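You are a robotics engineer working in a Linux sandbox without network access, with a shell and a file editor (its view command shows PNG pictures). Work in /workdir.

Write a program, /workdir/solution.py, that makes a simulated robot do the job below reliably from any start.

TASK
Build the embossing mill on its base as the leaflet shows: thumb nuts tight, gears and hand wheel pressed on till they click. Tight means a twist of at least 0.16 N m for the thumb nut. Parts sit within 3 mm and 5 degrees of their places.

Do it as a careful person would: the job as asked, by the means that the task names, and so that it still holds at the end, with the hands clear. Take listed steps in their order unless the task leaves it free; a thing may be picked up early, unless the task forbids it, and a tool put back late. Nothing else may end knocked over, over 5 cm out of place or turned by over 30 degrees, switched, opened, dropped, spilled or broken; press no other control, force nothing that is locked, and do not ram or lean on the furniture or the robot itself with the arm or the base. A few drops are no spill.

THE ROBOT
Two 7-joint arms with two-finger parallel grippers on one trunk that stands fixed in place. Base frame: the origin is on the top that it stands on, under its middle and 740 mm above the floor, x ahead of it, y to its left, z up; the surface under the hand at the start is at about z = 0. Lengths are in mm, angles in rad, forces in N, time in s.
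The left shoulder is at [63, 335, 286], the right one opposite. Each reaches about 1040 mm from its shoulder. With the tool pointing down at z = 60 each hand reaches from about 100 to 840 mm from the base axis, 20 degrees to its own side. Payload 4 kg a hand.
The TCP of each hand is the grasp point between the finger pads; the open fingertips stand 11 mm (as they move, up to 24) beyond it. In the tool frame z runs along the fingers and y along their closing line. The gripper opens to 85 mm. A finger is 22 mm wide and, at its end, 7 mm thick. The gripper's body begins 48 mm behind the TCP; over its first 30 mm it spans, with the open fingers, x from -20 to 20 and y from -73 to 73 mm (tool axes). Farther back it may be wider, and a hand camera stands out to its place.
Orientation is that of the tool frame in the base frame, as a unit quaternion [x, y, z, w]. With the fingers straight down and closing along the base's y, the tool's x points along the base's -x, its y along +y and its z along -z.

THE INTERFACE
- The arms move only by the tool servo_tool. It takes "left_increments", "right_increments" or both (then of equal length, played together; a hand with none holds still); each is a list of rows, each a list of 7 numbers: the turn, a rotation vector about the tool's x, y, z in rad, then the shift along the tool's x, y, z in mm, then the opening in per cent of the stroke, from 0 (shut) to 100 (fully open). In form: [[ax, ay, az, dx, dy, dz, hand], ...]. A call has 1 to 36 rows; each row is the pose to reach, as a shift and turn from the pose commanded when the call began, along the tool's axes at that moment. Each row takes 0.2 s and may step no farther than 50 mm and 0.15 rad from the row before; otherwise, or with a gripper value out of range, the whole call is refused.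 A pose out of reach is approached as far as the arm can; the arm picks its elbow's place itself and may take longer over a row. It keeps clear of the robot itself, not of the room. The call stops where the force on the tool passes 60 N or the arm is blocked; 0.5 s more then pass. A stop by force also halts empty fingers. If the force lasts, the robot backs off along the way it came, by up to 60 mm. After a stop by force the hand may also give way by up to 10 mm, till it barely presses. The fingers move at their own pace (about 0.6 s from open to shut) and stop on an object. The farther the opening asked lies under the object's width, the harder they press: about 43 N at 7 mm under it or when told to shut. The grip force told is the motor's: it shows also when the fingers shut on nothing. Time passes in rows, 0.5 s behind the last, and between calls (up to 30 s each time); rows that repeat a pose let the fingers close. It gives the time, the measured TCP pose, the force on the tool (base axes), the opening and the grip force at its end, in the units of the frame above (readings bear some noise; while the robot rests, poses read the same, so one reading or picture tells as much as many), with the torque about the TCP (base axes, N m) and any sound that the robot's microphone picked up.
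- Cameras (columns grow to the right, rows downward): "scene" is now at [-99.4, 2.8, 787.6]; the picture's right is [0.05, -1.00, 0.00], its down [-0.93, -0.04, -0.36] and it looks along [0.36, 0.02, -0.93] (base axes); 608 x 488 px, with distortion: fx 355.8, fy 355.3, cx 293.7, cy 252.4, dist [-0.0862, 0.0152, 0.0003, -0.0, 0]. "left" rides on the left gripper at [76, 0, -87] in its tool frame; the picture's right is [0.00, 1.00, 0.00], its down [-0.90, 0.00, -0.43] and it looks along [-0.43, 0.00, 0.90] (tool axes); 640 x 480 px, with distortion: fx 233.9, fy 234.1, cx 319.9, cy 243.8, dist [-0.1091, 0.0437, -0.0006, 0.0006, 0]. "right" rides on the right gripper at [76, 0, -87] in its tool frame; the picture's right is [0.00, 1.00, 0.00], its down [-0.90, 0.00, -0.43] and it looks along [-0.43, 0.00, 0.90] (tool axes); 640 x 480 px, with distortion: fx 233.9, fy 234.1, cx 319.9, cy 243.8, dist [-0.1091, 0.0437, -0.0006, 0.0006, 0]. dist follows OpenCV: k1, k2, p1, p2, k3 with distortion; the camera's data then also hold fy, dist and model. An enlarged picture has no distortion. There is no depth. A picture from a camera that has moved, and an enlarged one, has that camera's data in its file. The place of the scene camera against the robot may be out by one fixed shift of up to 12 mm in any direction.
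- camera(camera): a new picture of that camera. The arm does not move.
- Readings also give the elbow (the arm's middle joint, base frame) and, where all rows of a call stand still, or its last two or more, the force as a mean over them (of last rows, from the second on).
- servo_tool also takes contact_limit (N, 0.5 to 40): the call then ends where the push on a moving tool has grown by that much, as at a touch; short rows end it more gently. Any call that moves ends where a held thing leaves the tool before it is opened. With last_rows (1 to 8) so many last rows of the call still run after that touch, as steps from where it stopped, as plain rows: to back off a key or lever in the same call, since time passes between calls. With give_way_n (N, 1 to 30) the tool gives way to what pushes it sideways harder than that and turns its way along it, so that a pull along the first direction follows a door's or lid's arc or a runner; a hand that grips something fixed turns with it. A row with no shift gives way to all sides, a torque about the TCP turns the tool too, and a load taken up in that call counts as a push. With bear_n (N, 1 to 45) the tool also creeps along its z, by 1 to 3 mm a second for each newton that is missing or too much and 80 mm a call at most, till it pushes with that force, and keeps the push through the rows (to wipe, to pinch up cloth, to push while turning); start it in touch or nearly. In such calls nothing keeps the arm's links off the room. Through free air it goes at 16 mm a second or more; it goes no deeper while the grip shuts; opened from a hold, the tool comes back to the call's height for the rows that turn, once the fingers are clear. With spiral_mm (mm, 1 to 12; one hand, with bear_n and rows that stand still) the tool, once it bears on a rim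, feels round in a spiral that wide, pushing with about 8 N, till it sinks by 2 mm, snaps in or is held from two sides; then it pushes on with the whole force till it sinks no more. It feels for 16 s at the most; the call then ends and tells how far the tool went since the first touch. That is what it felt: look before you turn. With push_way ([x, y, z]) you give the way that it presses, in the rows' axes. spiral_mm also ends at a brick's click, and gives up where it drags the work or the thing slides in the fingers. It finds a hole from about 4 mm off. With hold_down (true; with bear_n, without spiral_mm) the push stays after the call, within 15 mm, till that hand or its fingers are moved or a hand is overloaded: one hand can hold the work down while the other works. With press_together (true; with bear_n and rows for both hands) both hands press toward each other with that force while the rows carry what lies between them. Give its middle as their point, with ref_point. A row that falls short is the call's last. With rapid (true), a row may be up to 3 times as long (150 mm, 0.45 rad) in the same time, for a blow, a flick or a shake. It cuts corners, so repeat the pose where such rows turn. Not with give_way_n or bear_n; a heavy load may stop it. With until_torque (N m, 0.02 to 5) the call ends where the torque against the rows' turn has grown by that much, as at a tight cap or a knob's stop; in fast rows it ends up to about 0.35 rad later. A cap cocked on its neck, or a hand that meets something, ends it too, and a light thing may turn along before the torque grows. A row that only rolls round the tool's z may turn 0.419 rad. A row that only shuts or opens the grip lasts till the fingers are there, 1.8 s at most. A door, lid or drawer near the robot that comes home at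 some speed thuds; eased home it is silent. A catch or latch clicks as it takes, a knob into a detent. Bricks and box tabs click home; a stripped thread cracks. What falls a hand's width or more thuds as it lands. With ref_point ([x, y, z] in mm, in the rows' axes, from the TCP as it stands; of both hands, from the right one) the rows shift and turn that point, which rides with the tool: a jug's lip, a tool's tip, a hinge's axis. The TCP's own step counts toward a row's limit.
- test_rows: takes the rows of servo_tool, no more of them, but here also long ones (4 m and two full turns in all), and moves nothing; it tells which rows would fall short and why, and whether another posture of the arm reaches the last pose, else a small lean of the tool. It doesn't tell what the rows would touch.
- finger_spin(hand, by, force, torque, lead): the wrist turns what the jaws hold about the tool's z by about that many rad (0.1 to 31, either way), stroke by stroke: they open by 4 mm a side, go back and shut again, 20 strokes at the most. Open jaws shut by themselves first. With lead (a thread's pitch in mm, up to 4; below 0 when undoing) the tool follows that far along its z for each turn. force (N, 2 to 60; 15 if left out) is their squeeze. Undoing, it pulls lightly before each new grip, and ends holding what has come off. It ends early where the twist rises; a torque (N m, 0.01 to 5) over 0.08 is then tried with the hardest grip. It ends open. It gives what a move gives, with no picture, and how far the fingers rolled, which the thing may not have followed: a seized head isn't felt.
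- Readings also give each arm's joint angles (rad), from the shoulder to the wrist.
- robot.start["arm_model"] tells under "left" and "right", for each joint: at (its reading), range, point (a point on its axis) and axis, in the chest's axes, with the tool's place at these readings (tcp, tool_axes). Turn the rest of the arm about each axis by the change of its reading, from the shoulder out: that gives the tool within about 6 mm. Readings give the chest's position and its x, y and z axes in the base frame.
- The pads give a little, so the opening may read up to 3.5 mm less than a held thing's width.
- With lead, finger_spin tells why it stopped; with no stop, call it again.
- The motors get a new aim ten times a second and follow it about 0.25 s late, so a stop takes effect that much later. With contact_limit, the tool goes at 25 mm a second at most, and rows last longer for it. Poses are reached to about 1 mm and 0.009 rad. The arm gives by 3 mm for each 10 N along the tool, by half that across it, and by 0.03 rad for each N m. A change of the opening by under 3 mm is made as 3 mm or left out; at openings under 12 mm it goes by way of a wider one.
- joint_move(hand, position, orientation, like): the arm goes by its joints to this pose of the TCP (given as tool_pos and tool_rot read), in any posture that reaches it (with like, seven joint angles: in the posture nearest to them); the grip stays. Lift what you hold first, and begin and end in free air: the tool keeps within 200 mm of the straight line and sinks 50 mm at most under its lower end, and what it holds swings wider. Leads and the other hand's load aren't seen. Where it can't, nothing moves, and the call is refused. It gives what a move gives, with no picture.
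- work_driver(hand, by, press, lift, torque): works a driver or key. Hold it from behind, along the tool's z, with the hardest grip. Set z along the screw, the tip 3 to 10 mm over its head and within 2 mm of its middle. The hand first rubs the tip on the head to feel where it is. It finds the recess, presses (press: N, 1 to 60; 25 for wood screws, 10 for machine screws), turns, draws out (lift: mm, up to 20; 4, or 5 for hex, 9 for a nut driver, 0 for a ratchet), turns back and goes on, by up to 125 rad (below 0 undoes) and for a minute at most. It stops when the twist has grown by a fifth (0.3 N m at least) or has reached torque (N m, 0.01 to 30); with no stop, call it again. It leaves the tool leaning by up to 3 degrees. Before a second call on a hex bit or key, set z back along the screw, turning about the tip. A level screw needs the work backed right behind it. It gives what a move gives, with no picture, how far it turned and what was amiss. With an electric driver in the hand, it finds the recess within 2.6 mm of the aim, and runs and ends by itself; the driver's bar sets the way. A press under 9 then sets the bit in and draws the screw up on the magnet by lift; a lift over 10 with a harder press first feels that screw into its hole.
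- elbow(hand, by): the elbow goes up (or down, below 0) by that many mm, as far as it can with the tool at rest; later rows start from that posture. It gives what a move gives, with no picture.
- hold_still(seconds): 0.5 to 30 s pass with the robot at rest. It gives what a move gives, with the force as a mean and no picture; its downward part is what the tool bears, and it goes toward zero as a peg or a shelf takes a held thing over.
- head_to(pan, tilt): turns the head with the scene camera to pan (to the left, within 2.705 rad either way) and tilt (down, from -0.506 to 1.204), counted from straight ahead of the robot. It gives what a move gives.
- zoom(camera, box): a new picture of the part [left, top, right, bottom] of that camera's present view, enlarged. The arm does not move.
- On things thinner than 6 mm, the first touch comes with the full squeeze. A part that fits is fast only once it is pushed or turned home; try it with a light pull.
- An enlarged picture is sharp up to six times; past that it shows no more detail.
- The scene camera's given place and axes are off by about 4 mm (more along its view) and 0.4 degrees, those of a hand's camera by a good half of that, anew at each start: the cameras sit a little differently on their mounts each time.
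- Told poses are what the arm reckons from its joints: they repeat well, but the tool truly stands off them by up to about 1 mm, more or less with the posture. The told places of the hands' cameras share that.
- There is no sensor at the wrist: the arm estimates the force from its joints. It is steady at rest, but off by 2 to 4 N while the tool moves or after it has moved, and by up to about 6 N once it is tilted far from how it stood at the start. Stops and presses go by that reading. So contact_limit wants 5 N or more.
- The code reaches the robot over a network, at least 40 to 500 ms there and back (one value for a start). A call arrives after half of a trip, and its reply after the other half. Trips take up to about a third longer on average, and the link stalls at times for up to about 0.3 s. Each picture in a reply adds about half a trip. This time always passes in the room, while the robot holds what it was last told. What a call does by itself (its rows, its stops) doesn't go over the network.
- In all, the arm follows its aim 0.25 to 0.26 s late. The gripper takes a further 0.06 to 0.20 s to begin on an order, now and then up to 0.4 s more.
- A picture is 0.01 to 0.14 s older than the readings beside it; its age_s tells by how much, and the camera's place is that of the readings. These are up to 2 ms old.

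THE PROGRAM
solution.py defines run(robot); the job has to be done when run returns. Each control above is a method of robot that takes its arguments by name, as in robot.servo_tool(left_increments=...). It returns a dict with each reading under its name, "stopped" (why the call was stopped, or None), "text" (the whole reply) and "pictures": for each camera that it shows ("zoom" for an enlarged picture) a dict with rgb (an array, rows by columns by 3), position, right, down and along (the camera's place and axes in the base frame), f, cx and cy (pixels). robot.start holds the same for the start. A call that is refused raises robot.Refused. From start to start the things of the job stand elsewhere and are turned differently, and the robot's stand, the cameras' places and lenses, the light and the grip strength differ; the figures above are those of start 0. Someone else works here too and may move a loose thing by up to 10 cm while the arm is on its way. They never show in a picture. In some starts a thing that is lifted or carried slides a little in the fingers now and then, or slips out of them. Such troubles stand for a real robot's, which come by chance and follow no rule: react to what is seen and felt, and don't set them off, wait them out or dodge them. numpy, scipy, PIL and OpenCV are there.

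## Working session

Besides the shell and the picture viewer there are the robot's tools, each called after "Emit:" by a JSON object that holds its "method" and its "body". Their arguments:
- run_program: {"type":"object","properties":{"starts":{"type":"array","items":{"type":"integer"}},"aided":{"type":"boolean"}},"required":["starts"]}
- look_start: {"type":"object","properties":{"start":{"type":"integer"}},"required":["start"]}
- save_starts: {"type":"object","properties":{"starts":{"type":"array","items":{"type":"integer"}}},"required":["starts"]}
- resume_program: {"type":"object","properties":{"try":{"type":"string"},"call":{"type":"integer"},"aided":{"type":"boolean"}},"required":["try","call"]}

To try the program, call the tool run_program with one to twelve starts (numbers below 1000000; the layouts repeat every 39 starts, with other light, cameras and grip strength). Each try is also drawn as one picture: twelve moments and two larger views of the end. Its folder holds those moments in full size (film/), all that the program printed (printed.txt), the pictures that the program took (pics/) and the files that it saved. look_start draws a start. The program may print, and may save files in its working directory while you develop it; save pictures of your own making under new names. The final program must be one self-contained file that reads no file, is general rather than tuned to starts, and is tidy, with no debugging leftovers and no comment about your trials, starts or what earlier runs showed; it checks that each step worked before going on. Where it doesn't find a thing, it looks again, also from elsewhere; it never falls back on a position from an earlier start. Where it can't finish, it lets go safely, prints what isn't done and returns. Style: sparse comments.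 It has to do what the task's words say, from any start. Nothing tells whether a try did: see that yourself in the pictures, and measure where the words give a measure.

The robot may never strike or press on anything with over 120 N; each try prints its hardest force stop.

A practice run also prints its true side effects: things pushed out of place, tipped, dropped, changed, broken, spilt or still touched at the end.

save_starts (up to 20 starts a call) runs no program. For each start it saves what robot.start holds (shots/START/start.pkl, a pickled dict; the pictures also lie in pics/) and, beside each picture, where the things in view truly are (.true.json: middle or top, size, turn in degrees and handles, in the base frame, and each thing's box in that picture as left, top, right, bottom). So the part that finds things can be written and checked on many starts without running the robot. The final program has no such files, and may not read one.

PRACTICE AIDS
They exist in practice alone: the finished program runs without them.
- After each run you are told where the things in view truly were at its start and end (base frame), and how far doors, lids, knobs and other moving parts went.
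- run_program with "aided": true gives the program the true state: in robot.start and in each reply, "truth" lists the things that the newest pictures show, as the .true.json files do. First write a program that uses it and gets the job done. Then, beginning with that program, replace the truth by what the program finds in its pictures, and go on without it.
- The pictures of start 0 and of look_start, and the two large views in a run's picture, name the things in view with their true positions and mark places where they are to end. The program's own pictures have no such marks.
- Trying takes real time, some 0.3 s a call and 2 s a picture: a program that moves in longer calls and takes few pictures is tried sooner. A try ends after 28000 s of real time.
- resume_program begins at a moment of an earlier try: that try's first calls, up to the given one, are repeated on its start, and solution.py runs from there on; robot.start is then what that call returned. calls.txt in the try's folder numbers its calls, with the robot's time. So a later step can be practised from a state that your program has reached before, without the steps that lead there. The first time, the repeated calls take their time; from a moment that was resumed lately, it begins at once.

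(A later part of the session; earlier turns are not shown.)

```bash
cd /workdir; cat src/00_head.py src/10_shapes.py src/20_vision.py src/30_parts.py
```

```text
"""Builds the embossing mill: finds each part, plans a grasp that also suits its seat, fits it and checks it."""
import collections
import contextlib
import copy
import functools
import itertools

import cv2
import numpy as np
from numpy import pi
from numpy.linalg import inv, norm
from scipy.optimize import least_squares
from scipy.spatial import cKDTree
from scipy.spatial.transform import Rotation

X, Y, Z = np.eye(3)


class Trouble(Exception):
    """A step did not work; it may be tried again."""


class Hopeless(Exception):
    """Every way to go on has been tried."""


@contextlib.contextmanager
def excused():
    try:
        yield
    except Trouble as trouble:
        print(f'{trouble}; trying another way')


def frame(R=np.eye(3), p=(0, 0, 0)):
    T = np.eye(4)
    T[:3, :3], T[:3, 3] = R, p
    return T


def shift(*p):
    return frame(p=np.ravel(p))


def turn(vector):
    return frame(Rotation.from_rotvec(vector).as_matrix())


def nudge(x):
    return shift(x[:3]) @ turn(x[3:6])


def carry(T, points):
    return np.asarray(points, float) @ T[:3, :3].T + T[:3, 3]


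def unit(v):
    return v / norm(v, axis=-1, keepdims=True)


def rotvec(T):
    return Rotation.from_matrix(T[..., :3, :3]).as_rotvec()


def angle(A, B):
    """By how much two poses are turned against each other."""
    return np.arccos(np.clip(((A[..., :3, :3] * B[..., :3, :3]).sum((-1, -2)) - 1) / 2, -1, 1))


def apart(A, B):
    return norm(A[..., :3, 3] - B[..., :3, 3], axis=-1)


def between(A, B, t):
    return frame(A[:3, :3], A[:3, 3] + t * (B[:3, 3] - A[:3, 3])) @ turn(t * rotvec(inv(A) @ B))


def spaced(lo, hi, step):
    n = max(1, int(round((hi - lo) / step)))
    return lo + (np.arange(n) + 0.5) * (hi - lo) / n


# ---------------------------------------------------------------- shapes

class Solid:
    """A box, or a cylinder along one axis, given by its bounds."""

    def __init__(self, x, y, z, axis=None, edged=True, painted=True):
        self.lo, self.hi = np.array([v if np.ndim(v) else (-v, v) for v in (x, y, z)], float).T
        self.mid, self.half = (self.lo + self.hi) / 2, (self.hi - self.lo) / 2
        self.axis, self.edged, self.painted = axis, edged, painted
        if axis is not None:
            self.across = [(axis + 1) % 3, (axis + 2) % 3]
            self.radius = self.half[self.across[0]]

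    def distance(self, points):
        d = [np.abs(points[..., i] - self.mid[i]) for i in range(3)]
        if self.axis is None:
            d = [v - h for v, h in zip(d, self.half)]
        else:
            d = [np.sqrt(sum(d[i] ** 2 for i in self.across)) - self.radius, d[self.axis] - self.half[self.axis]]
        return np.sqrt(sum(np.maximum(v, 0) ** 2 for v in d)) + np.minimum(functools.reduce(np.maximum, d), 0)

    def hides(self, points, eye, grow):
        start, way = points - self.mid, eye - points + 1e-9
        a, b = (-self.half - grow - start) / way, (self.half + grow - start) / way
        enter, leave = np.maximum(np.minimum(a, b).max(1), 0), np.minimum(np.maximum(a, b).min(1), 1)
        if self.axis is not None:
            s, w = start[:, self.across], way[:, self.across]
            t = np.clip(-(s * w).sum(1) / (w * w).sum(1), enter, leave)
            return (enter < leave) & (norm(s + t[:, None] * w, axis=1) < self.radius + grow)
        return enter < leave

    def ring(self, angles):
        u, v = np.eye(3)[self.across]
        return np.outer(np.cos(angles), u) + np.outer(np.sin(angles), v)

    def corners(self):
        if self.axis is None:
            return self.mid + self.half * np.array(list(itertools.product((-1, 1), repeat=3)))
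        rim = self.mid + self.radius * self.ring(spaced(0, 2 * pi, 0.3))
        along = np.eye(3)[self.axis] * self.half
        return np.vstack([rim - along, rim + along])

    def edges(self, step):
        if self.axis is None:
            pairs = itertools.combinations(self.corners(), 2)
            return np.vstack([segment(a, b, step, 1.5) for a, b in pairs if np.count_nonzero(np.abs(a - b) > 1e-6) == 1])
        angles = spaced(0, 2 * pi, min(step / self.radius, 0.26))
        along = np.eye(3)[self.axis] * self.half
        return np.vstack([np.c_[self.mid + s * along + self.radius * self.ring(angles), self.ring(angles + pi / 2)] for s in (-1, 1)])

    def flanks(self, eye, step):
        d = (eye - self.mid)[self.across]
        if norm(d) < 1.05 * self.radius:
            return np.zeros((0, 6))
        angles = np.arctan2(d[1], d[0]) + np.array([-1, 1]) * np.arccos(self.radius / norm(d))
        along = np.eye(3)[self.axis] * self.half
        return np.vstack([segment(p - along, p + along, step, 0.7) for p in self.mid + self.radius * self.ring(angles)])

    def skin(self, step):
        grid = [np.linspace(a, b, int(np.ceil((b - a) / step)) + 1) for a, b in zip(self.lo, self.hi)]
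        points = np.stack(np.meshgrid(*grid), -1).reshape(-1, 3)
        points = points[np.abs(self.distance(points)) < 1e-6]
        if self.axis is None:
            return points
        rim = self.radius * self.ring(spaced(0, 2 * pi, min(step / self.radius, 0.8)))
        axis = self.mid + np.outer(grid[self.axis] - self.mid[self.axis], np.eye(3)[self.axis])
        return np.vstack([points, (axis[:, None] + rim).reshape(-1, 3)])


def rod(radius, z, x=0.0, y=0.0, **more):
    return Solid((x - radius, x + radius), (y - radius, y + radius), z, axis=2, **more)


def axle(radius, y, z=0.0, **more):
    return Solid(radius, y, (z - radius, z + radius), axis=1, **more)


def segment(a, b, step, trim=0.0):
    a, b = np.array(a, float), np.array(b, float)
    length = norm(b - a)
    trim = min(trim, length / 3)
    points = a + np.outer(spaced(trim, length - trim, step), (b - a) / length)
    return np.c_[points, np.tile((b - a) / length, (len(points), 1))]


def polygon(corners, step, trim=0.0):
    return np.vstack([segment(a, b, step, trim) for a, b in zip(corners, np.roll(corners, 1, 0))])


class Shape:
    """Solids less cuts, with the edges that a picture shows of them (rows of point and direction)."""

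    def __init__(self, solids, cuts=(), lines=(), step=2.0):
        self.solids, self.cuts, self.step = solids, cuts, step
        edges = np.vstack([np.zeros((0, 6))] + [s.edges(step) for s in [*solids, *cuts] if s.edged])
        keep = np.abs(self.distance(edges[:, :3])) < 0.05
        for cut in cuts:
            keep &= cut.distance(edges[:, :3]) > -0.05
            if cut.axis == 1:
                keep &= norm((edges[:, :3] - cut.mid)[:, cut.across], axis=1) > cut.radius - 0.05
        self.edges = np.vstack([edges[keep], *lines])
        self.corners = np.vstack([s.corners() for s in solids])
        self.box = Solid(*zip(self.corners.min(0), self.corners.max(0)))
        self.mid, self.radius = self.box.mid, norm(self.corners - self.box.mid, axis=1).max()

    def skin(self):
        return np.vstack([s.skin(np.clip(s.half.min() / 3, 4, 8)) for s in self.solids])

    def distance(self, points):
        return functools.reduce(np.minimum, (s.distance(points) for s in self.solids))

    def hides(self, points, eye, grow):
        hidden = self.box.hides(points, eye, grow + 0.2)
        if hidden.any():
            hidden[hidden] = np.any([s.hides(points[hidden], eye, grow) & (s.distance(eye) > 8) for s in self.solids], 0)
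        return hidden

    def outline(self, eye):
        round_ones = [s.flanks(eye, self.step) for s in self.solids if s.edged and s.axis is not None]
        edges = np.vstack([self.edges, *round_ones])
        return edges[~self.hides(edges[:, :3], eye, -0.15)]


def distances(points, obstacles, limit):
    """From each point to the nearest of the (shape, pose) obstacles, told up to the limit."""
    flat = np.ascontiguousarray(points.reshape(-1, 3).T)
    least, lo, hi = np.full(flat.shape[1], float(limit)), flat.min(1, initial=np.inf), flat.max(1, initial=-np.inf)
    poses = np.array([pose for _, pose in obstacles]).reshape(-1, 4, 4)
    mids, halves = (np.array([getattr(shape.box, a) for shape, _ in obstacles]).reshape(-1, 3, 1) for a in ('mid', 'half'))
    centres, extents = poses[:, :3, 3] + (poses[:, :3, :3] @ mids)[..., 0], (np.abs(poses[:, :3, :3]) @ halves)[..., 0] + limit
    for i in np.flatnonzero(((centres + extents > lo) & (centres - extents < hi)).all(1)):
        local = poses[i, :3, :3].T @ (flat - poses[i, :3, 3:])
        x, y, z = np.abs(local - mids[i]) < halves[i] + limit
        near = np.flatnonzero(x & y & z)
        if len(near):
            least[near] = np.minimum(least[near], obstacles[i][0].distance(local[:, near].T))
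    return least.reshape(points.shape[:-1])


def block(x, y, z, axis=None):
    return Shape([Solid(x, y, z, axis, edged=False)])


def strut(a, b, radius):
    z = unit(np.subtract(b, a))
    x = unit(np.cross(np.eye(3)[np.argmin(np.abs(z))], z))
    return block(radius, radius, (0, norm(np.subtract(b, a))), 2), frame(np.c_[x, np.cross(z, x), z], a)


# ---------------------------------------------------------------- pictures

def camera_frame(picture):
    axes = np.array([picture['right'], picture['down'], picture['along']]).T
    return frame(Rotation.from_matrix(axes).as_matrix(), picture['position'])


class View:
    """An enlarged (so undistorted) picture, and the things known to stand in its way."""

    def __init__(self, picture, correction=np.eye(4), blockers=()):
        self.told = camera_frame(picture)
        self.pose = self.told @ correction
        self.f, self.centre = picture['f'], np.array([picture['cx'], picture['cy']])
        self.image = cv2.GaussianBlur(picture['rgb'].astype(np.float32), (0, 0), 0.8)
        self.size = np.array(self.image.shape[1::-1])
        self.blockers = list(blockers)

    @property
    def eye(self):
        return self.pose[:3, 3]

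    def project(self, points):
        c = (points - self.eye) @ self.pose[:3, :3]
        return self.f * c[..., :2] / np.maximum(c[..., 2:], 1.0) + self.centre

    def ground(self, pixels, height):
        rays = ((pixels - self.centre) / self.f) @ self.pose[:3, :2].T + self.pose[:3, 2]
        return self.eye + rays * (height - self.eye[2]) / np.minimum(rays[..., 2:], -0.02)

    def window(self, zoom, corner):
        part = copy.copy(self)
        part.f, part.centre = self.f * zoom, (self.centre + 0.5) * zoom - 0.5 - corner
        return part

    def sample(self, pixels):
        return cv2.remap(self.image, pixels.astype(np.float32), None, cv2.INTER_LINEAR, borderMode=cv2.BORDER_REPLICATE)

    def shows(self, points, others=()):
        pixels = self.project(points)
        seen = ((pixels > 3) & (pixels < self.size - 4)).all(1)
        for shape, pose in [*self.blockers, *others]:
            index = np.flatnonzero(seen)
            if len(index):
                local = inv(pose)
                seen[index] = ~shape.hides(carry(local, points[index]), carry(local, self.eye), 0.5)
        return seen


def find_edges(view, shape, pose, reach, others=()):
    """For each visible edge point: the picture's edge within reach (mm) across it, and how clear that is."""
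    edges = shape.outline(carry(inv(pose), view.eye))
    edges = edges[view.shows(carry(pose, edges[:, :3]), others)]
    scale = view.f / norm(carry(pose, shape.mid) - view.eye)
    pixels = view.project(carry(pose, edges[:, :3]))
    along = view.project(carry(pose, edges[:, :3] + 0.1 * edges[:, 3:])) - pixels
    keep = norm(along, axis=1) > 0.02 * scale
    points, pixels, along = edges[keep, :3], pixels[keep], unit(along[keep])
    normal = along[:, ::-1] * (1, -1)
    if not len(points):
        return points, normal, np.zeros(0), np.zeros(0), np.zeros(0), scale
    n = int(np.clip(np.ceil(reach * scale), 2, 60))
    offsets = np.arange(-n - 2, n + 3)
    across = pixels[:, None] + normal[:, None] * offsets[:, None]
    profile = np.mean([view.sample(across + k * along[:, None]) for k in (-1.5, 0, 1.5)], 0)
    slope = norm(profile[:, 2:] - profile[:, :-2], axis=2) / np.sqrt(profile[:, 1:-1].mean(2) / 128 + 0.1)
    before, here, after = slope[:, :-2], slope[:, 1:-1], slope[:, 2:]
    clear = np.where((here >= before) & (here > after), here ** 2 / (here ** 2 + 12.0 ** 2), 0)
    best = np.argmax(clear * np.exp(-(offsets[2:-2] / n) ** 2), 1)
    before, here, after, clear = (a[np.arange(len(best)), best] for a in (before, here, after, clear))
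    offset = best - n + np.clip(0.5 * (after - before) / np.maximum(2 * here - before - after, 1e-6), -0.5, 0.5)
    return points, normal, (normal * pixels).sum(1) + offset, clear, offset, scale


def align(views, shape, poses_of, sigma, reaches, others=()):
    """The parameters, spread by sigma about zero, for which poses_of lays the shape on the views' edges."""
    sigma = np.asarray(sigma, float)
    x = np.zeros(len(sigma))
    for reach in reaches:
        found = [find_edges(v, shape, T, reach, others) for v, T in zip(views, poses_of(x))]
        weight = np.concatenate([f[3] for f in found])
        if weight.sum() < 5:
            break
        width = np.concatenate([np.full(len(f[3]), max(0.3 * reach, 0.6 / f[5])) for f in found])

        def misses(x):
            return np.concatenate([((v.project(carry(T, f[0])) * f[1]).sum(1) - f[2]) / f[5]
                                   for v, T, f in zip(views, poses_of(x), found)]) / width

        miss = misses(x)
        J = np.stack([(misses(x + step) - miss) * 1e3 for step in np.diag(sigma) * 1e-3], 1)
        u = np.zeros(len(x))
        for _ in range(6):
            w = 0.3 * weight / (1 + (miss + J @ u) ** 2) ** 1.5
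            u = -np.linalg.solve(J.T @ (J * w[:, None]) + np.eye(len(x)), J.T @ (w * miss) + x / sigma)
        x = x + u * sigma
    return x


def fit_pose(views, shape, pose, sigma, reaches, axes=np.eye(4), others=()):
    """The pose moved onto the views' edges; sigma holds for shifts and turns along the given axes."""
    pivot = frame(axes[:3, :3], carry(pose, shape.mid))
    rest = inv(pivot) @ pose
    x = align(views, shape, lambda x: [pivot @ nudge(x) @ rest] * len(views), sigma, reaches, others)
    return pivot @ nudge(x) @ rest


def edge_score(view, shape, pose, others=()):
    """How much of the visible outline lies on edges, each direction counting alike, and what share of it is visible."""
    points, normal, _, clear, offset, scale = find_edges(view, shape, pose, 1.0, others)
    if len(points) < 8:
        return 0.0, 0.0
    on_edge = np.sqrt(clear) * np.exp(-(offset / max(0.6 * scale, 1.3)) ** 2)
    alike = ((normal @ normal.T) ** 8).mean(1)
    return np.average(on_edge, weights=1 / (alike + 0.1)), len(points) / len(shape.outline(carry(inv(pose), view.eye)))


# ---------------------------------------------------------------- the kit
# Mill frame: origin under the middle of the base, x along the feed, y along the rollers, the gears at -y.

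PLATE, POST_TOP, PEG_TOP, LOWER_AXIS, UPPER_AXIS, TOOTH = 14.0, 144.0, 34.0, 54.0, 94.0, 2 * pi / 22
THREAD, PITCH, TWIST, CRADLE_HEIGHT = 8.0, 1.25, 0.24, 6.0
POSTS = [(x, y) for y in (70, -70) for x in (30, -30)]
TRIANGLE = np.array([[0, -94, PLATE], [8, -85, PLATE], [-8, -85, PLATE]])
HALF_TURN = [np.eye(4), turn(Z * pi)]


def rolls(axis, n):
    return [turn(axis * 2 * pi * k / n) for k in range(n)]


class Pinch:
    """Two opposite faces, or lines, that the pads can take: their middle, closing axis, width and extent."""

    def __init__(self, middle, axis, width, half, pose=np.eye(4)):
        grid = np.stack(np.meshgrid(*[spaced(-h, h, 1.5) for h in half]), -1).reshape(-1, 3)
        self.points, self.axis, self.width = carry(pose, grid + middle), pose[:3, :3] @ axis, width


def box_pinches(solid):
    return [Pinch(solid.mid, axis, 2 * solid.half @ axis, solid.half * (1 - axis)) for axis in np.eye(3) if solid.half @ axis < 36]


def disc_pinches(radius, z, flat, collar=0.0):
    across = [Pinch(Z * np.mean(z), Y, 2 * radius, (flat, 0, np.ptp(z) / 2), T) for T in rolls(Z, 24)[:12]]
    return across + [Pinch(Z * (np.mean(z) - collar / 2), Z, np.ptp(z) + collar, (0.7 * radius, 0.7 * radius, 0))]


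class Kind:
    """A sort of part. twins: turns that leave it as good on its seat; rests: how it can lie: the usual way,
    a quarter turn from it, the others; span: the turn after which it looks the same lying the usual way;
    entry: its way out of the seat until it is free; drop: how far above the seat it may be let go;
    bare: how far the fingertips should stay above its underside; levels: the heights it lies at, the usual one first."""

    def __init__(self, name, colour, shape, pinches=(), twins=HALF_TURN, rests=(), span=pi, entry=0.0, drop=0.0, trim='steel',
                 lookalikes=HALF_TURN[:1], bare=1.5, levels=(0,)):
        self.name, self.colour, self.trim, self.shape, self.pinches = name, colour, trim, shape, pinches
        self.twins, self.span, self.entry, self.drop, self.lookalikes, self.bare = twins, span, entry, drop, lookalikes, bare
        self.round, self.detail, self.levels, self.rests = len(twins) > 20, shape, levels, []
        for vector in [0 * Z, *rests]:
            T = turn(vector) @ shift(-shape.mid)
            self.rests.append(shift(0, 0, -carry(T, shape.corners)[:, 2].min()) @ T)

    def rest_of(self, pose):
        return int(np.argmax([max((rest @ T)[2, :3] @ pose[2, :3] for T in self.twins) for rest in self.rests]))

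    def laid(self, rest):
        """The poses in this rest that differ by more than a turn about the vertical."""
        return list({tuple(np.round((self.rests[rest] @ T)[2, :3], 2) + 0): self.rests[rest] @ T for T in self.twins}.values())

    def height(self, pose):
        return max(carry(pose, s.corners())[:, 2].max() for s in self.shape.solids if s.painted)


def bar(name, colour, height, grooves, flips, **more):
    body = Solid(42, 10, (0, height))
    cuts = [rod(4.7, (0, height), x) for x in (-30, 30)] + [axle(6.3, 10, z) for z in grooves]
    lips = [segment((x, -10, z), (x, 10, z), 2, 1.5) for x in (-6.3, 6.3) for z in grooves]
    twins = HALF_TURN + [shift(0, 0, height) @ turn(X * pi) @ T for T in HALF_TURN if flips]
    rests = [Y * pi / 2, X * pi / 2] + [X * pi] * (not flips)
    return Kind(name, colour, Shape([body], cuts, lips), box_pinches(body), twins, rests, **more)


def roller(name, colour, end, **more):
    ends = [axle(6, (59, 83), painted=False), axle(6, (-83, -59), painted=False), axle(4.5, (-end, -83), painted=False)]
    leans = [turn(Y * a) for a in (0, 0.17, -0.17, 0.34, -0.34)]
    pinches = [Pinch(0 * X, X, 31.2, (0, 45, 0), T) for T in leans]
    return Kind(name, colour, Shape([axle(16.3, 59)] + ends), pinches, leans, span=2 * pi, lookalikes=HALF_TURN,
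                levels=(CRADLE_HEIGHT - 0.6, -0.6), **more)


def gear(name, colour, entry):
    angles = (np.arange(22)[:, None] * TOOTH + [-0.09, -0.035, 0.035, 0.09]).ravel()
    rim = np.tile([18, 21.5, 21.5, 18], 22)[:, None] * np.c_[np.cos(angles), np.sin(angles), 0 * angles]
    shape = Shape([rod(21.3, (0, 12), edged=False)], [rod(4.9, (0, 12))], [polygon(rim + Z * z, 2) for z in (0, 12)])
    return Kind(name, colour, shape, disc_pinches(20.2, (0, 12), 4.5), rolls(Z, 22), [X * pi / 2], TOOTH, entry, lookalikes=rolls(Z, 44)[:2])


def base_shape():
    solids = [Solid(79.6, 94.6, (0, PLATE))]
    for x, y in POSTS:
        a, b = np.sign([x, y])
        solids += [rod(4, (PLATE, POST_TOP - 2), x, y, painted=False), rod(2.9, (POST_TOP - 2, POST_TOP), x, y, painted=False),
                   rod(4, (PLATE, PEG_TOP - 3), 50 * a, 36 * b, painted=False), rod(5, (PLATE, 16), 68 * a, 83 * b, painted=False)]
    return Shape(solids, step=3)


TABLE_TOP, TABLE_FOOT, HANDLE = Solid(27, 57, (48, 55)), Solid(14, 48, (0, 24)), Solid(8, 25, (8, 32), painted=False)
BASE = Kind('base', 'plate', base_shape())
LEAFLET = Shape([Solid((-8, 25), 211, (0, 297), edged=False), Solid((25, 110), 150, (50, 200), edged=False)])
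FEED_TABLE = Kind('feed table', 'grey', Shape([TABLE_TOP, Solid(6, 48, (24, 48)), TABLE_FOOT], step=3),
                  [box_pinches(TABLE_TOP)[0], box_pinches(TABLE_FOOT)[0], Pinch(27.5 * Z, Z, 55, (14, 28, 0))],
                  rests=[X * np.arctan(48 / 9), Y * np.arctan(48 / 13), X * pi], entry=PEG_TOP - PLATE, drop=2)
FEED_TABLE.detail = Shape([TABLE_TOP], lines=[segment((-22, y, 55), (22, y, 55), 7) for y in range(-50, 51, 10)], step=2.5)
CHEEK = bar('side cheek', 'green', 40, [40], False, entry=POST_TOP - PLATE, drop=8)
WHITE_BEARING = bar('white bearing', 'white', 40, [0, 40], True, entry=POST_TOP - 54, drop=4)
BLACK_BEARING = bar('black bearing', 'black', 18, [0], False, entry=POST_TOP - 94, drop=12)
PAD = bar('pressure pad', 'red', 8, [], True, entry=POST_TOP - 112, drop=4)
PLAIN_ROLLER = roller('plain roller', 'steel', 113, entry=22, drop=22)
PATTERNED_ROLLER = roller('patterned roller', 'brass', 95, entry=16, drop=3)
BRIDGE = Kind('top bridge', 'green', Shape([Solid(42, 82, (0, 8)), HANDLE], [rod(4.7, (0, 8), x, y) for x, y in POSTS], step=3),
              box_pinches(HANDLE)[:1], entry=POST_TOP - 120, drop=2, trim='black')
NUT = Kind('thumb nut', 'brass', Shape([rod(12.8, (6, 18)), rod(8.2, (0, 6))], [rod(4.35, (0, 18))]),
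           disc_pinches(12.8, (6, 18), 2, 6), rolls(Z, 24), [X * pi / 2, X * pi], span=0.01, entry=POST_TOP - 128, bare=4.5)
YELLOW_GEAR, BLUE_GEAR = gear('yellow gear', 'yellow', 12), gear('blue gear', 'blue', 30)
WHEEL = Kind('hand wheel', 'pink', Shape([rod(28, (4, 18)), rod(9, (0, 4)), rod(3.7, (18, 24), 19, edged=False, painted=False),
                                          rod(6.8, (24, 40), 19, painted=False)], [rod(4.9, (0, 18))]),
             disc_pinches(28, (4, 18), 3), rolls(Z, 24), [Y * pi / 2, Y * (pi + 0.5)], span=2 * pi, entry=18, trim='black')


def on_shaft(y, z):
    return shift(0, y, z) @ turn(X * pi / 2)


STEPS = [
    (FEED_TABLE, [shift(x, 0, PLATE) for x in (50, -50)]),
    (CHEEK, [shift(0, y, PLATE) for y in (70, -70)]),
    (PLAIN_ROLLER, [shift(0, 0, LOWER_AXIS)]),
    (WHITE_BEARING, [shift(0, y, 54) for y in (70, -70)]),
    (PATTERNED_ROLLER, [shift(0, 0, UPPER_AXIS)]),
    (BLACK_BEARING, [shift(0, y, 94) for y in (70, -70)]),
    (PAD, [shift(0, y, 112) for y in (70, -70)]),
    (BRIDGE, [shift(0, 0, 120)]),
    (NUT, [shift(x, y, 128) for x, y in POSTS]),
    (YELLOW_GEAR, [on_shaft(-83, UPPER_AXIS) @ turn(Z * TOOTH / 2)]),
    (BLUE_GEAR, [on_shaft(-83, LOWER_AXIS)]),
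    (WHEEL, [on_shaft(-95, LOWER_AXIS)]),
]
CRADLE = Shape([Solid(54, 52, (0, CRADLE_HEIGHT), edged=False)] +
               [Solid((x - 4, x + 4), (y - 6, y + 6), (0, 9), edged=False) for x in (-52, -20, 20, 52) for y in (-40, 40)])
```

```bash
cd /workdir; cat src/40_detect.py src/45_stereo.py src/50_arm.py
```

```text
# ---------------------------------------------------------------- finding things

# Ranges of lightness, redness and blueness, as logarithms of the ratio to the bench top's own colour.
COLOURS = {
    'bench': ((-0.9, 0.3), (-0.05, 0.05), (-0.04, 0.05)),
    'white': ((0.15, 1.2), (0.07, 0.22), (-0.24, -0.09)),
    'grey': ((-0.25, 0.42), (0.09, 0.22), (-0.16, -0.04)),
    'steel': ((-0.35, 1.3), (0.09, 0.24), (-0.2, -0.04)),
    'wood': ((-0.3, 0.5), (0.22, 0.3), (-0.4, -0.28)),
    'black': ((-2.5, -0.2), (0.09, 0.25), (-0.18, -0.02)),
    'green': ((-0.9, 0.5), (-0.55, -0.15), (-0.3, -0.08)),
    'red': ((-1.8, 0.0), (0.75, 1.8), (-0.35, -0.03)),
    'brass': ((-0.9, 0.4), (0.22, 0.5), (-1.3, -0.5)),
    'yellow': ((-0.3, 0.7), (0.2, 0.55), (-1.9, -0.6)),
    'blue': ((-1.2, 0.0), (-0.7, -0.15), (0.22, 0.8)),
    'pink': ((-0.9, 0.3), (0.5, 1.1), (0.03, 0.4)),
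}


def shades(rgb):
    log = np.log(rgb + 8)
    return np.stack([log[..., 1], log[..., 0] - log[..., 1], log[..., 2] - log[..., 1]], -1)


def paint(mask, view, corners, value):
    if (carry(inv(view.pose), corners)[:, 2] > 5).any():
        pixels = np.clip(view.project(corners), -2e4, 2e4)
        cv2.fillConvexPoly(mask, cv2.convexHull(np.round(pixels * 4).astype(np.int32)), value, shift=2)


class Colours:
    """Tells for each pixel of a view how well it goes with each colour."""

    def __init__(self, view, over_bench):
        self.view, self.over_bench, self.masks = view, over_bench, {}
        shade = shades(view.image)
        some = shade[self.free(0) > 0][::7] if self.free(0).sum() > 500 else shade[::5, ::5].reshape(-1, 3)
        blueness = some[:, 2] - some[:, 1]
        shade -= np.median(some[blueness >= min(np.median(blueness), np.percentile(blueness, 85) - 0.05)], 0)
        miss = {}
        for name, ranges in COLOURS.items():
            lo, hi = np.array(ranges, np.float32).T
            off = np.maximum(np.maximum(lo - shade, shade - hi), 0) / np.float32([0.12, 0.035, 0.035])
            miss[name] = norm(off, axis=-1)
        least = np.min(list(miss.values()), 0)
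        self.fits = {name: np.exp(-(m - least) ** 2) for name, m in miss.items()}
        self.fits['plate'], self.fits['white'] = self.fits['white'], self.fits['white'] * self.paler(shade)

    def paler(self, shade):
        """How clearly each pixel is paler than the bench round it, which glare can bleach too."""
        pale = np.clip(128 + 150 * (shade @ np.float32([1, 1, -1])) * self.free(0), 0, 255)
        zoom = 0.15 * norm(self.view.ground(self.view.size / 2, 0) - self.view.eye) / self.view.f
        small = cv2.resize(np.uint8(pale), tuple(np.clip(self.view.size * zoom, 4, 300).astype(int)), interpolation=cv2.INTER_AREA)
        around = cv2.resize(cv2.medianBlur(small, 15), tuple(self.view.size))
        return np.where(self.free(0) > 0, np.clip((pale - around) / 12, 0, 1), 1)

    def free(self, height):
        """The pixels through which a thing of this height on the bench could be seen."""
        level = int(np.ceil(height / 20)) * 20
        if level not in self.masks:
            pixels = np.stack(np.meshgrid(*[spaced(4, n - 5, 5) for n in self.view.size]), -1)
            points = self.view.ground(pixels.reshape(-1, 2), level)
            seen = self.over_bench(points)
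            seen[seen] = self.view.shows(points[seen])
            self.masks[level] = cv2.resize(np.float32(seen.reshape(pixels.shape[:2])), tuple(self.view.size), interpolation=cv2.INTER_NEAREST)
        return self.masks[level]

    def layers(self, kind, free):
        return cv2.merge([self.fits[kind.colour], free, free * (1 - self.fits[kind.trim])])

    def stencil(self, shape, pose, zoom, corner, size):
        """Weights over the painted faces, the bare ends and the band round the outline, in a window of the shrunken view."""
        window = self.view.window(zoom, corner)
        faces, whole = np.zeros((2, size, size), np.uint8)
        for solid in sorted(shape.solids, key=lambda s: carry(pose, s.mid)[2]):
            corners = carry(pose, solid.corners())
            paint(whole, window, corners, 1)
            paint(faces, window, corners, int(solid.painted))
            if solid.painted:
                on_side = solid.axis is not None and abs(pose[2, solid.axis]) < 0.7
                paint(faces, window, corners[(corners[:, 2] > corners[:, 2].max() - 3) | on_side], 4)
        band = cv2.dilate(whole, np.ones((7, 7), np.uint8)) - whole
        return [np.float32(m / max(m.sum(), 1)) for m in (faces, whole * (faces == 0), band)]

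    def matches(self, kind, rest, near, reach):
        """Poses in which the part, lying in this rest, would explain the patches of its colour; the best first."""
        view, shape = self.view, kind.shape
        middle, free = carry(rest, shape.mid), self.free(kind.height(rest))
        span = 2 * pi if kind.rest_of(rest) else kind.span
        zoom = min(1.0, norm(near - view.eye) / view.f / np.clip(shape.radius / 30, 1.0, 2.5))
        layers = cv2.resize(self.layers(kind, free), None, fx=zoom, fy=zoom, interpolation=cv2.INTER_AREA)
        rows, columns = np.nonzero(cv2.blur(layers[..., 0] * layers[..., 1], (5, 5)) > 0.8)
        spots = view.ground((np.c_[columns, rows] + 0.5) / zoom - 0.5, middle[2])
        spots = spots[norm(spots[:, :2] - near[:2], axis=1) < reach]
        cell, yaws, found = max(50.0, shape.radius), spaced(0, span, max(0.1, 8 / shape.radius)), []
        while len(spots):
            spot = spots[norm(spots - spots[0], axis=1) < cell].mean(0)
            spots = spots[1:][norm(spots[1:] - spot, axis=1) > cell]
            scale = zoom * view.f / ((spot - view.eye) @ view.pose[:3, 2])
            half, play = int(1.3 * shape.radius * scale) + 6, int(cell * scale)
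            corner = np.round((view.project(spot) + 0.5) * zoom - 0.5).astype(int) - half
            hit, seen, wrong = cv2.split(cv2.warpAffine(layers, np.c_[np.eye(2), play - corner], (2 * (half + play) + 1,) * 2))
            hit = hit * seen + (0.2 + 0.5 * hit) * (1 - seen)
            scores = []
            for yaw in yaws:
                faces, ends, band = self.stencil(shape, shift(spot * (1, 1, 0)) @ turn(Z * yaw) @ rest, zoom, corner, 2 * half + 1)
                score = cv2.matchTemplate(hit, faces - band, cv2.TM_CCORR)
                scores.append(score - 0.3 * cv2.matchTemplate(wrong, ends, cv2.TM_CCORR) if ends.any() else score)
            best, which = np.max(scores, 0), np.argmax(scores, 0)
            while best.max() > 0.25:
                row, column = np.unravel_index(best.argmax(), best.shape)
                place = view.ground(view.project(spot) + (np.array([column, row]) - play) / zoom, middle[2])
                found.append((best[row, column], place, yaws[which[row, column]]))
                cv2.circle(best, (int(column), int(row)), int(max(20, 0.6 * shape.radius) * scale), 0, -1)
        distinct = []
        for score, place, yaw in sorted(found, key=lambda f: -f[0]):
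            if all(norm(place - other) > max(20, 0.6 * shape.radius) for _, other, _ in distinct):
                distinct.append((score, place, yaw))
        return [(score, shift(place * (1, 1, 0)) @ turn(Z * yaw) @ rest) for score, place, yaw in distinct]

    def score(self, kind, pose):
        """How well the colour fills the outline and stops at it, and the share of the part that is in sight."""
        view, shape = self.view, kind.shape
        spot, free = carry(pose, shape.mid), self.free(kind.height(pose))
        zoom = min(1.0, norm(spot - view.eye) / view.f / 1.2)
        half = int(1.3 * shape.radius * zoom * view.f / max((spot - view.eye) @ view.pose[:3, 2], 60)) + 6
        corner = np.round((view.project(spot) + 0.5) * zoom - 0.5).astype(int) - half
        faces, ends, band = self.stencil(shape, pose, zoom, corner, 2 * half + 1)
        M = np.c_[zoom * np.eye(2), (zoom - 1) / 2 - corner]
        hit, seen, wrong = cv2.split(cv2.warpAffine(self.layers(kind, free), M, faces.shape))
        share = (seen * faces).sum()
        inside, outside = (hit * seen * faces).sum() / max(share, 0.01), (hit * (0.6 + 0.4 * seen) * band).sum()
        return inside - outside - 0.3 * (wrong * ends).sum(), share


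def relief(views):
    """Points in space for the edges in the first view, at the height where the others agree with it; and their pixels."""
    first = views[0]
    rows, columns = np.nonzero(cv2.Canny(np.uint8(first.image), 14, 36))
    pixels = np.c_[columns, rows][::2 + len(rows) // 30000]
    pixels = pixels[first.shows(first.ground(pixels, POST_TOP + 30))]
    if not len(pixels):
        return np.zeros((0, 3)), pixels
    patches = pixels[:, None] + np.array(list(itertools.product((-2, 0, 2), repeat=2)))

    def pattern(view, where):
        colours = view.sample(where)
        return colours - colours.mean(1, keepdims=True)

    top = first.eye[2]
    depths = 1 / np.linspace(1 / (top + 8), 1 / max(top - POST_TOP - 40, 120), 130)
    wanted, rays = pattern(first, patches), first.ground(patches, top - 1) - first.eye
    costs = np.array([sum(np.abs(pattern(v, v.project(first.eye + rays * d)) - wanted).mean((1, 2)) for v in views[1:]) for d in depths])
    best = costs.argmin(0)
    rival = np.where(np.abs(np.arange(len(depths))[:, None] - best) > 5, costs, np.inf).min(0)
    sure = costs.min(0) < 0.7 * rival
    return (first.eye + rays[:, 4] * depths[best, None])[sure], pixels[sure]


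def clusters(points, radius):
    """Groups of points that could lie on one part of this size, and their middles; the densest first."""
    left = points = points[cKDTree(points).query_ball_point(points, 4, return_length=True) > 3]
    while len(left) >= 12:
        seed = left[cKDTree(left).query_ball_point(left, 0.7 * radius, return_length=True).argmax()]
        left, away = left[norm(left - seed, axis=1) > radius], norm(points - seed, axis=1)
        group = points[away < 1.6 * radius]
        yield group[::len(group) // 120 + 1], points[away < radius].mean(0)


def wrap(shape, points, middle):
    """Poses, begun from every side, that bring the shape's surface onto the points; those that meet most of them first."""
    R = Rotation.random(300, random_state=0).as_matrix()
    place = np.tile(middle, (len(R), 1))
    for spread in (20, 14, 10, 8, 6, 5, 4, 3, 3, 2.5, 2, 2):
        local = (points - place[:, None]) @ R
        miss = shape.distance(local + shape.mid)
        normal = np.stack([shape.distance(local + shape.mid + 0.1 * way) - miss for way in np.eye(3)], -1) / 0.1
        J = np.concatenate([normal, np.cross(local, normal) / shape.radius], -1)
        weighed = (J / (1 + (miss[..., None] / spread) ** 2) ** 2).transpose(0, 2, 1)
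        step = np.linalg.solve(weighed @ J + 0.3 * np.eye(6), weighed @ miss[..., None])[..., 0]
        place = place + (R @ step[:, :3, None])[..., 0]
        R = R @ Rotation.from_rotvec(step[:, 3:] / shape.radius).as_matrix()
    met = np.exp(-(shape.distance((points - place[:, None]) @ R + shape.mid) / 2.5) ** 2).sum(1)
    return [frame(R[i], place[i]) @ shift(-shape.mid) for i in np.argsort(-met)]


# ---------------------------------------------------------------- the robot's build

def fingertip(gap):
    """How far the fingers reach past the TCP at this opening."""
    return np.sqrt(57.5 ** 2 - (gap / 2 - 5.5) ** 2) - 33


@functools.lru_cache(None)
def hand_shape(gap, slim=False):
    """The hand with room to spare or, if slim, only what surely hides a held part from its camera."""
    g, tip = gap / 2, fingertip(gap)
    finger = [(11, (g, g + 7.5), (tip - 38, tip)), (7.5, (g, g + 13.5), (tip - 40, tip - 7)), (14, (g, g + 33), (tip - 60, tip - 40)),
              (19.5, (g if slim else min(g, 7 + g / 3), g + 13), (-80, tip - 43)), (14, (g, g / 2 + 53), (-66, tip - 56))]
    boxes = finger + [(x, (-b, -a), z) for x, (a, b), z in finger]
    if slim:
        return Shape([Solid(*box, edged=False) for box in boxes + [(20, 42, (-95, -60))]])
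    boxes += [(20, 42, (-95, -48)), (14, 69, (-98, -56 - g / 4)), (30, 38, (-95, -79)), ((-58, -30), 20, (-122, -79)),
              ((62, 102), 16, (-120, -89)), ((30, 90), 12, (-122, -104)), ((30, 86), 46, (-172, -141))]
    return Shape([Solid(*box, edged=False) for box in boxes] + [rod(39, (-150, -95), edged=False), rod(47, (-175, -141), edged=False)])


COLUMN = Shape([rod(48, (0, 240), edged=False), rod(66, (230, 335), edged=False), Solid((-72, 0), 44, (0, 90), edged=False)])


def mast(pan):
    T = turn(Z * pan)
    return [(block(47, 47, (0, 100), 2), T), (block((-75, 82), 28, (92, 118)), T), (block((-200, -50), 70, (650, 850)), T),
            strut(carry(T, (-10, 0, 100)), carry(T, (-138, 0, 660)), 32)]


def zyz(R):
    """Both sets of angles about z, y and z that make up each rotation."""
    a = np.c_[np.arctan2(R[:, 1, 2], R[:, 0, 2]), np.arccos(np.clip(R[:, 2, 2], -1, 1)), np.arctan2(R[:, 2, 1], -R[:, 2, 0])]
    return a, a * (1, -1, 1) + (pi, 0, pi)


class Chain:
    """An arm's kinematics; joint angles come in rows."""

    def __init__(self, model, chest):
        self.at, (self.lo, self.hi) = np.array(model['at']), np.array(model['range']).T
        self.point, axis = carry(chest, model['point']), unit(np.array(model['axis'])) @ chest[:3, :3].T
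        self.axis, self.cross = axis, np.array([np.cross(np.eye(3), a) for a in axis])
        self.tool = chest @ frame(Rotation.from_matrix(np.array(model['tool_axes']).T).as_matrix(), model['tcp'])
        upright, P, A = (a[0] for a in self.fk(np.zeros(7)))
        self.upright, self.sign = upright[:3, :3], np.sign(A.sum(1))
        self.shoulder = np.r_[P[0, :2], P[1, 2]]
        self.upper, self.fore, self.hand = P[3, 2] - P[1, 2], P[5, 2] - P[3, 2], upright[2, 3] - P[5, 2]

    def fk(self, q):
        q = np.atleast_2d(q) - self.at
        steps = np.eye(3) + np.sin(q)[..., None, None] * self.cross + (1 - np.cos(q))[..., None, None] * (self.cross @ self.cross)
        R, t, P, A = np.eye(3), 0, np.empty((len(q), 7, 3)), np.empty((len(q), 7, 3))
        for i in range(7):
            P[:, i], A[:, i] = R @ self.point[i] + t, R @ self.axis[i]
            R = R @ steps[:, i]
            t = P[:, i] - R @ self.point[i]
        T = np.tile(np.eye(4), (len(q), 1, 1))
        T[:, :3, :3], T[:, :3, 3] = R, t
        return T @ self.tool, P, A

    def reach(self, q, goal, steps=2):
        """The nearest joint angles for the goal, which is how the arm itself follows a row, and the miss that is left."""
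        for k in range(steps + 1):
            T, P, A = self.fk(q)
            R = goal[:3, :3] @ T[:, :3, :3].transpose(0, 2, 1)
            miss = np.hstack([(goal[:3, 3] - T[:, :3, 3]) / 300, (R[:, [2, 0, 1], [1, 2, 0]] - R[:, [1, 2, 0], [2, 0, 1]]) / 2])
            if k == steps:
                return q, 300 * norm(miss, axis=1)
            arms, i, j = (T[:, None, :3, 3] - P) / 300, [1, 2, 0], [2, 0, 1]
            J = np.concatenate([A[..., i] * arms[..., j] - A[..., j] * arms[..., i], A], 2)
            step = (J @ np.linalg.solve(J.transpose(0, 2, 1) @ J + 1e-4 * np.eye(6), miss[..., None]))[..., 0]
            q = q + step * np.minimum(1, 0.5 / (np.abs(step).max(1, keepdims=True) + 1e-9))

    def follow(self, q, poses):
        """Joint angles along the poses, for each of the first postures; nan from where the arm cannot follow."""
        track = [np.atleast_2d(q)]
        alive, least = np.ones(len(track[0]), bool), np.minimum(self.margin(track[0]) - 0.02, 0)
        for pose in poses:
            q = np.full_like(track[0], np.nan)
            if alive.any():
                ahead, miss = self.reach(track[-1][alive], pose)
                good = (miss < 1.5) & (self.margin(ahead) > least[alive]) & (np.abs(ahead - track[-1][alive]).max(1) < 0.6)
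                alive[alive] = good
                q[alive] = ahead[good]
            track.append(q)
        return np.stack(track, 1)

    def margin(self, q):
        """How far the joints may still turn before they come near a stop or stretch the arm."""
        return np.minimum(np.minimum(q - self.lo, self.hi - q).min(-1) - 0.05, q[..., 3] - 0.3)

    def postures(self, goal):
        """Joint angles for the goal with the elbow up or swung aside."""
        wrist = goal[:3, 3] - self.hand * goal[:3, 2] - self.shoulder
        bend = (wrist @ wrist - self.upper ** 2 - self.fore ** 2) / (2 * self.upper * self.fore)
        if not np.cos(self.hi[3]) < bend < 0.97:
            return np.zeros((0, 7))
        bend = np.arccos(bend)
        lean = np.arctan2(norm(wrist[:2]), wrist[2]) - np.arctan2(self.fore * np.sin(bend), self.upper + self.fore * np.cos(bend))
        swings = np.array([0, 0.2, -0.2, 0.45, -0.45, 0.75, -0.75, 1.1, -1.1])
        upper = Rotation.from_rotvec(np.outer(swings, unit(wrist))) * Rotation.from_euler('ZY', [np.arctan2(wrist[1], wrist[0]), lean])
        fore = (upper * Rotation.from_rotvec(Y * bend)).inv().as_matrix() @ goal[:3, :3] @ self.upright.T
        q = np.vstack([np.c_[a, np.full(len(a), bend), b] for a in zyz(upper.as_matrix()) for b in zyz(fore)]) * self.sign
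        q = (q + pi) % (2 * pi) - pi
        q, miss = self.reach(q[(np.abs(q[:, 2]) < 2.2) & (np.abs(q[:, 4]) < 2.2)], goal)
        return q[(miss < 1) & (self.margin(q) > 0)]

    def clearance(self, q, obstacles):
        """The room that is left round the links, up to 48 mm, for joint angles of any shape."""
        T, P, _ = self.fk(np.nan_to_num(q.reshape(-1, 7)))
        joints = np.stack([P[:, 1], P[:, 3], P[:, 5], P[:, 6]], 1)
        along = np.r_[np.linspace(0.4, 1, 5), np.linspace(1.15, 2, 7), np.linspace(2.3, 2.9, 3)]
        link, part = np.minimum(along.astype(int), 2), (along - np.minimum(along.astype(int), 2))[:, None]
        points = joints[:, link] * (1 - part) + joints[:, link + 1] * part
        room = (np.minimum(distances(points, obstacles, 110), points[..., 2]) - np.where(along == 1, 62, 50)).min(1)
        own = norm(points[:, 7:] - np.clip(points[:, 7:], self.shoulder * (1, 1, 0), self.shoulder), axis=2).min(1) - 105
        return np.where(np.isnan(q[..., 0]), -1, np.minimum(room, own).reshape(q.shape[:-1]))

    def swing(self, q):
        """How far the elbow is swung from its highest place."""
        P = self.fk(q)[1]
        along = P[:, 5] - P[:, 1]
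        return np.arccos(np.clip((unit(np.cross(along, P[:, 3] - P[:, 1])) * unit(np.cross(along, Z))).sum(1), -1, 1))

    def awkward(self, q):
        return self.swing(q) + np.maximum(np.abs(q) - (2.5, 1.8, 1.5, 2.35, 1.3, 1.85, 2.3), 0) @ (1, 1, 0.5, 2, 1, 2, 1)

    def column(self):
        return COLUMN, shift(self.shoulder * (1, 1, 0))

    def stood_up(self):
        return [self.column(), strut(self.shoulder, self.shoulder + (-45, 0, 470), 60)]

    def links(self, q):
        P = self.fk(q)[1][0]
        return [strut(P[1], P[3] + 45 * unit(P[3] - P[1]), 58), strut(P[3], P[5] + 40 * unit(P[5] - P[3]), 52), strut(P[5], P[6], 47)]


def line(start, *ends, step=48.0):
    """Poses along straight moves from start through the ends, as rows may take them."""
    poses = []
    for end in ends:
        n = max(apart(start, end) / step, angle(start, end) / 0.14)
        n = int(np.ceil(n - 1e-4))
        poses += [between(start, end, k / n) for k in range(1, n + 1)]
        start = end
    return poses


def upright(yaw, tilt=0.0):
    """The tool pointing down, its fingers swung by tilt to the camera's side."""
    return turn(Z * yaw) @ turn(Y * (pi + tilt))
```

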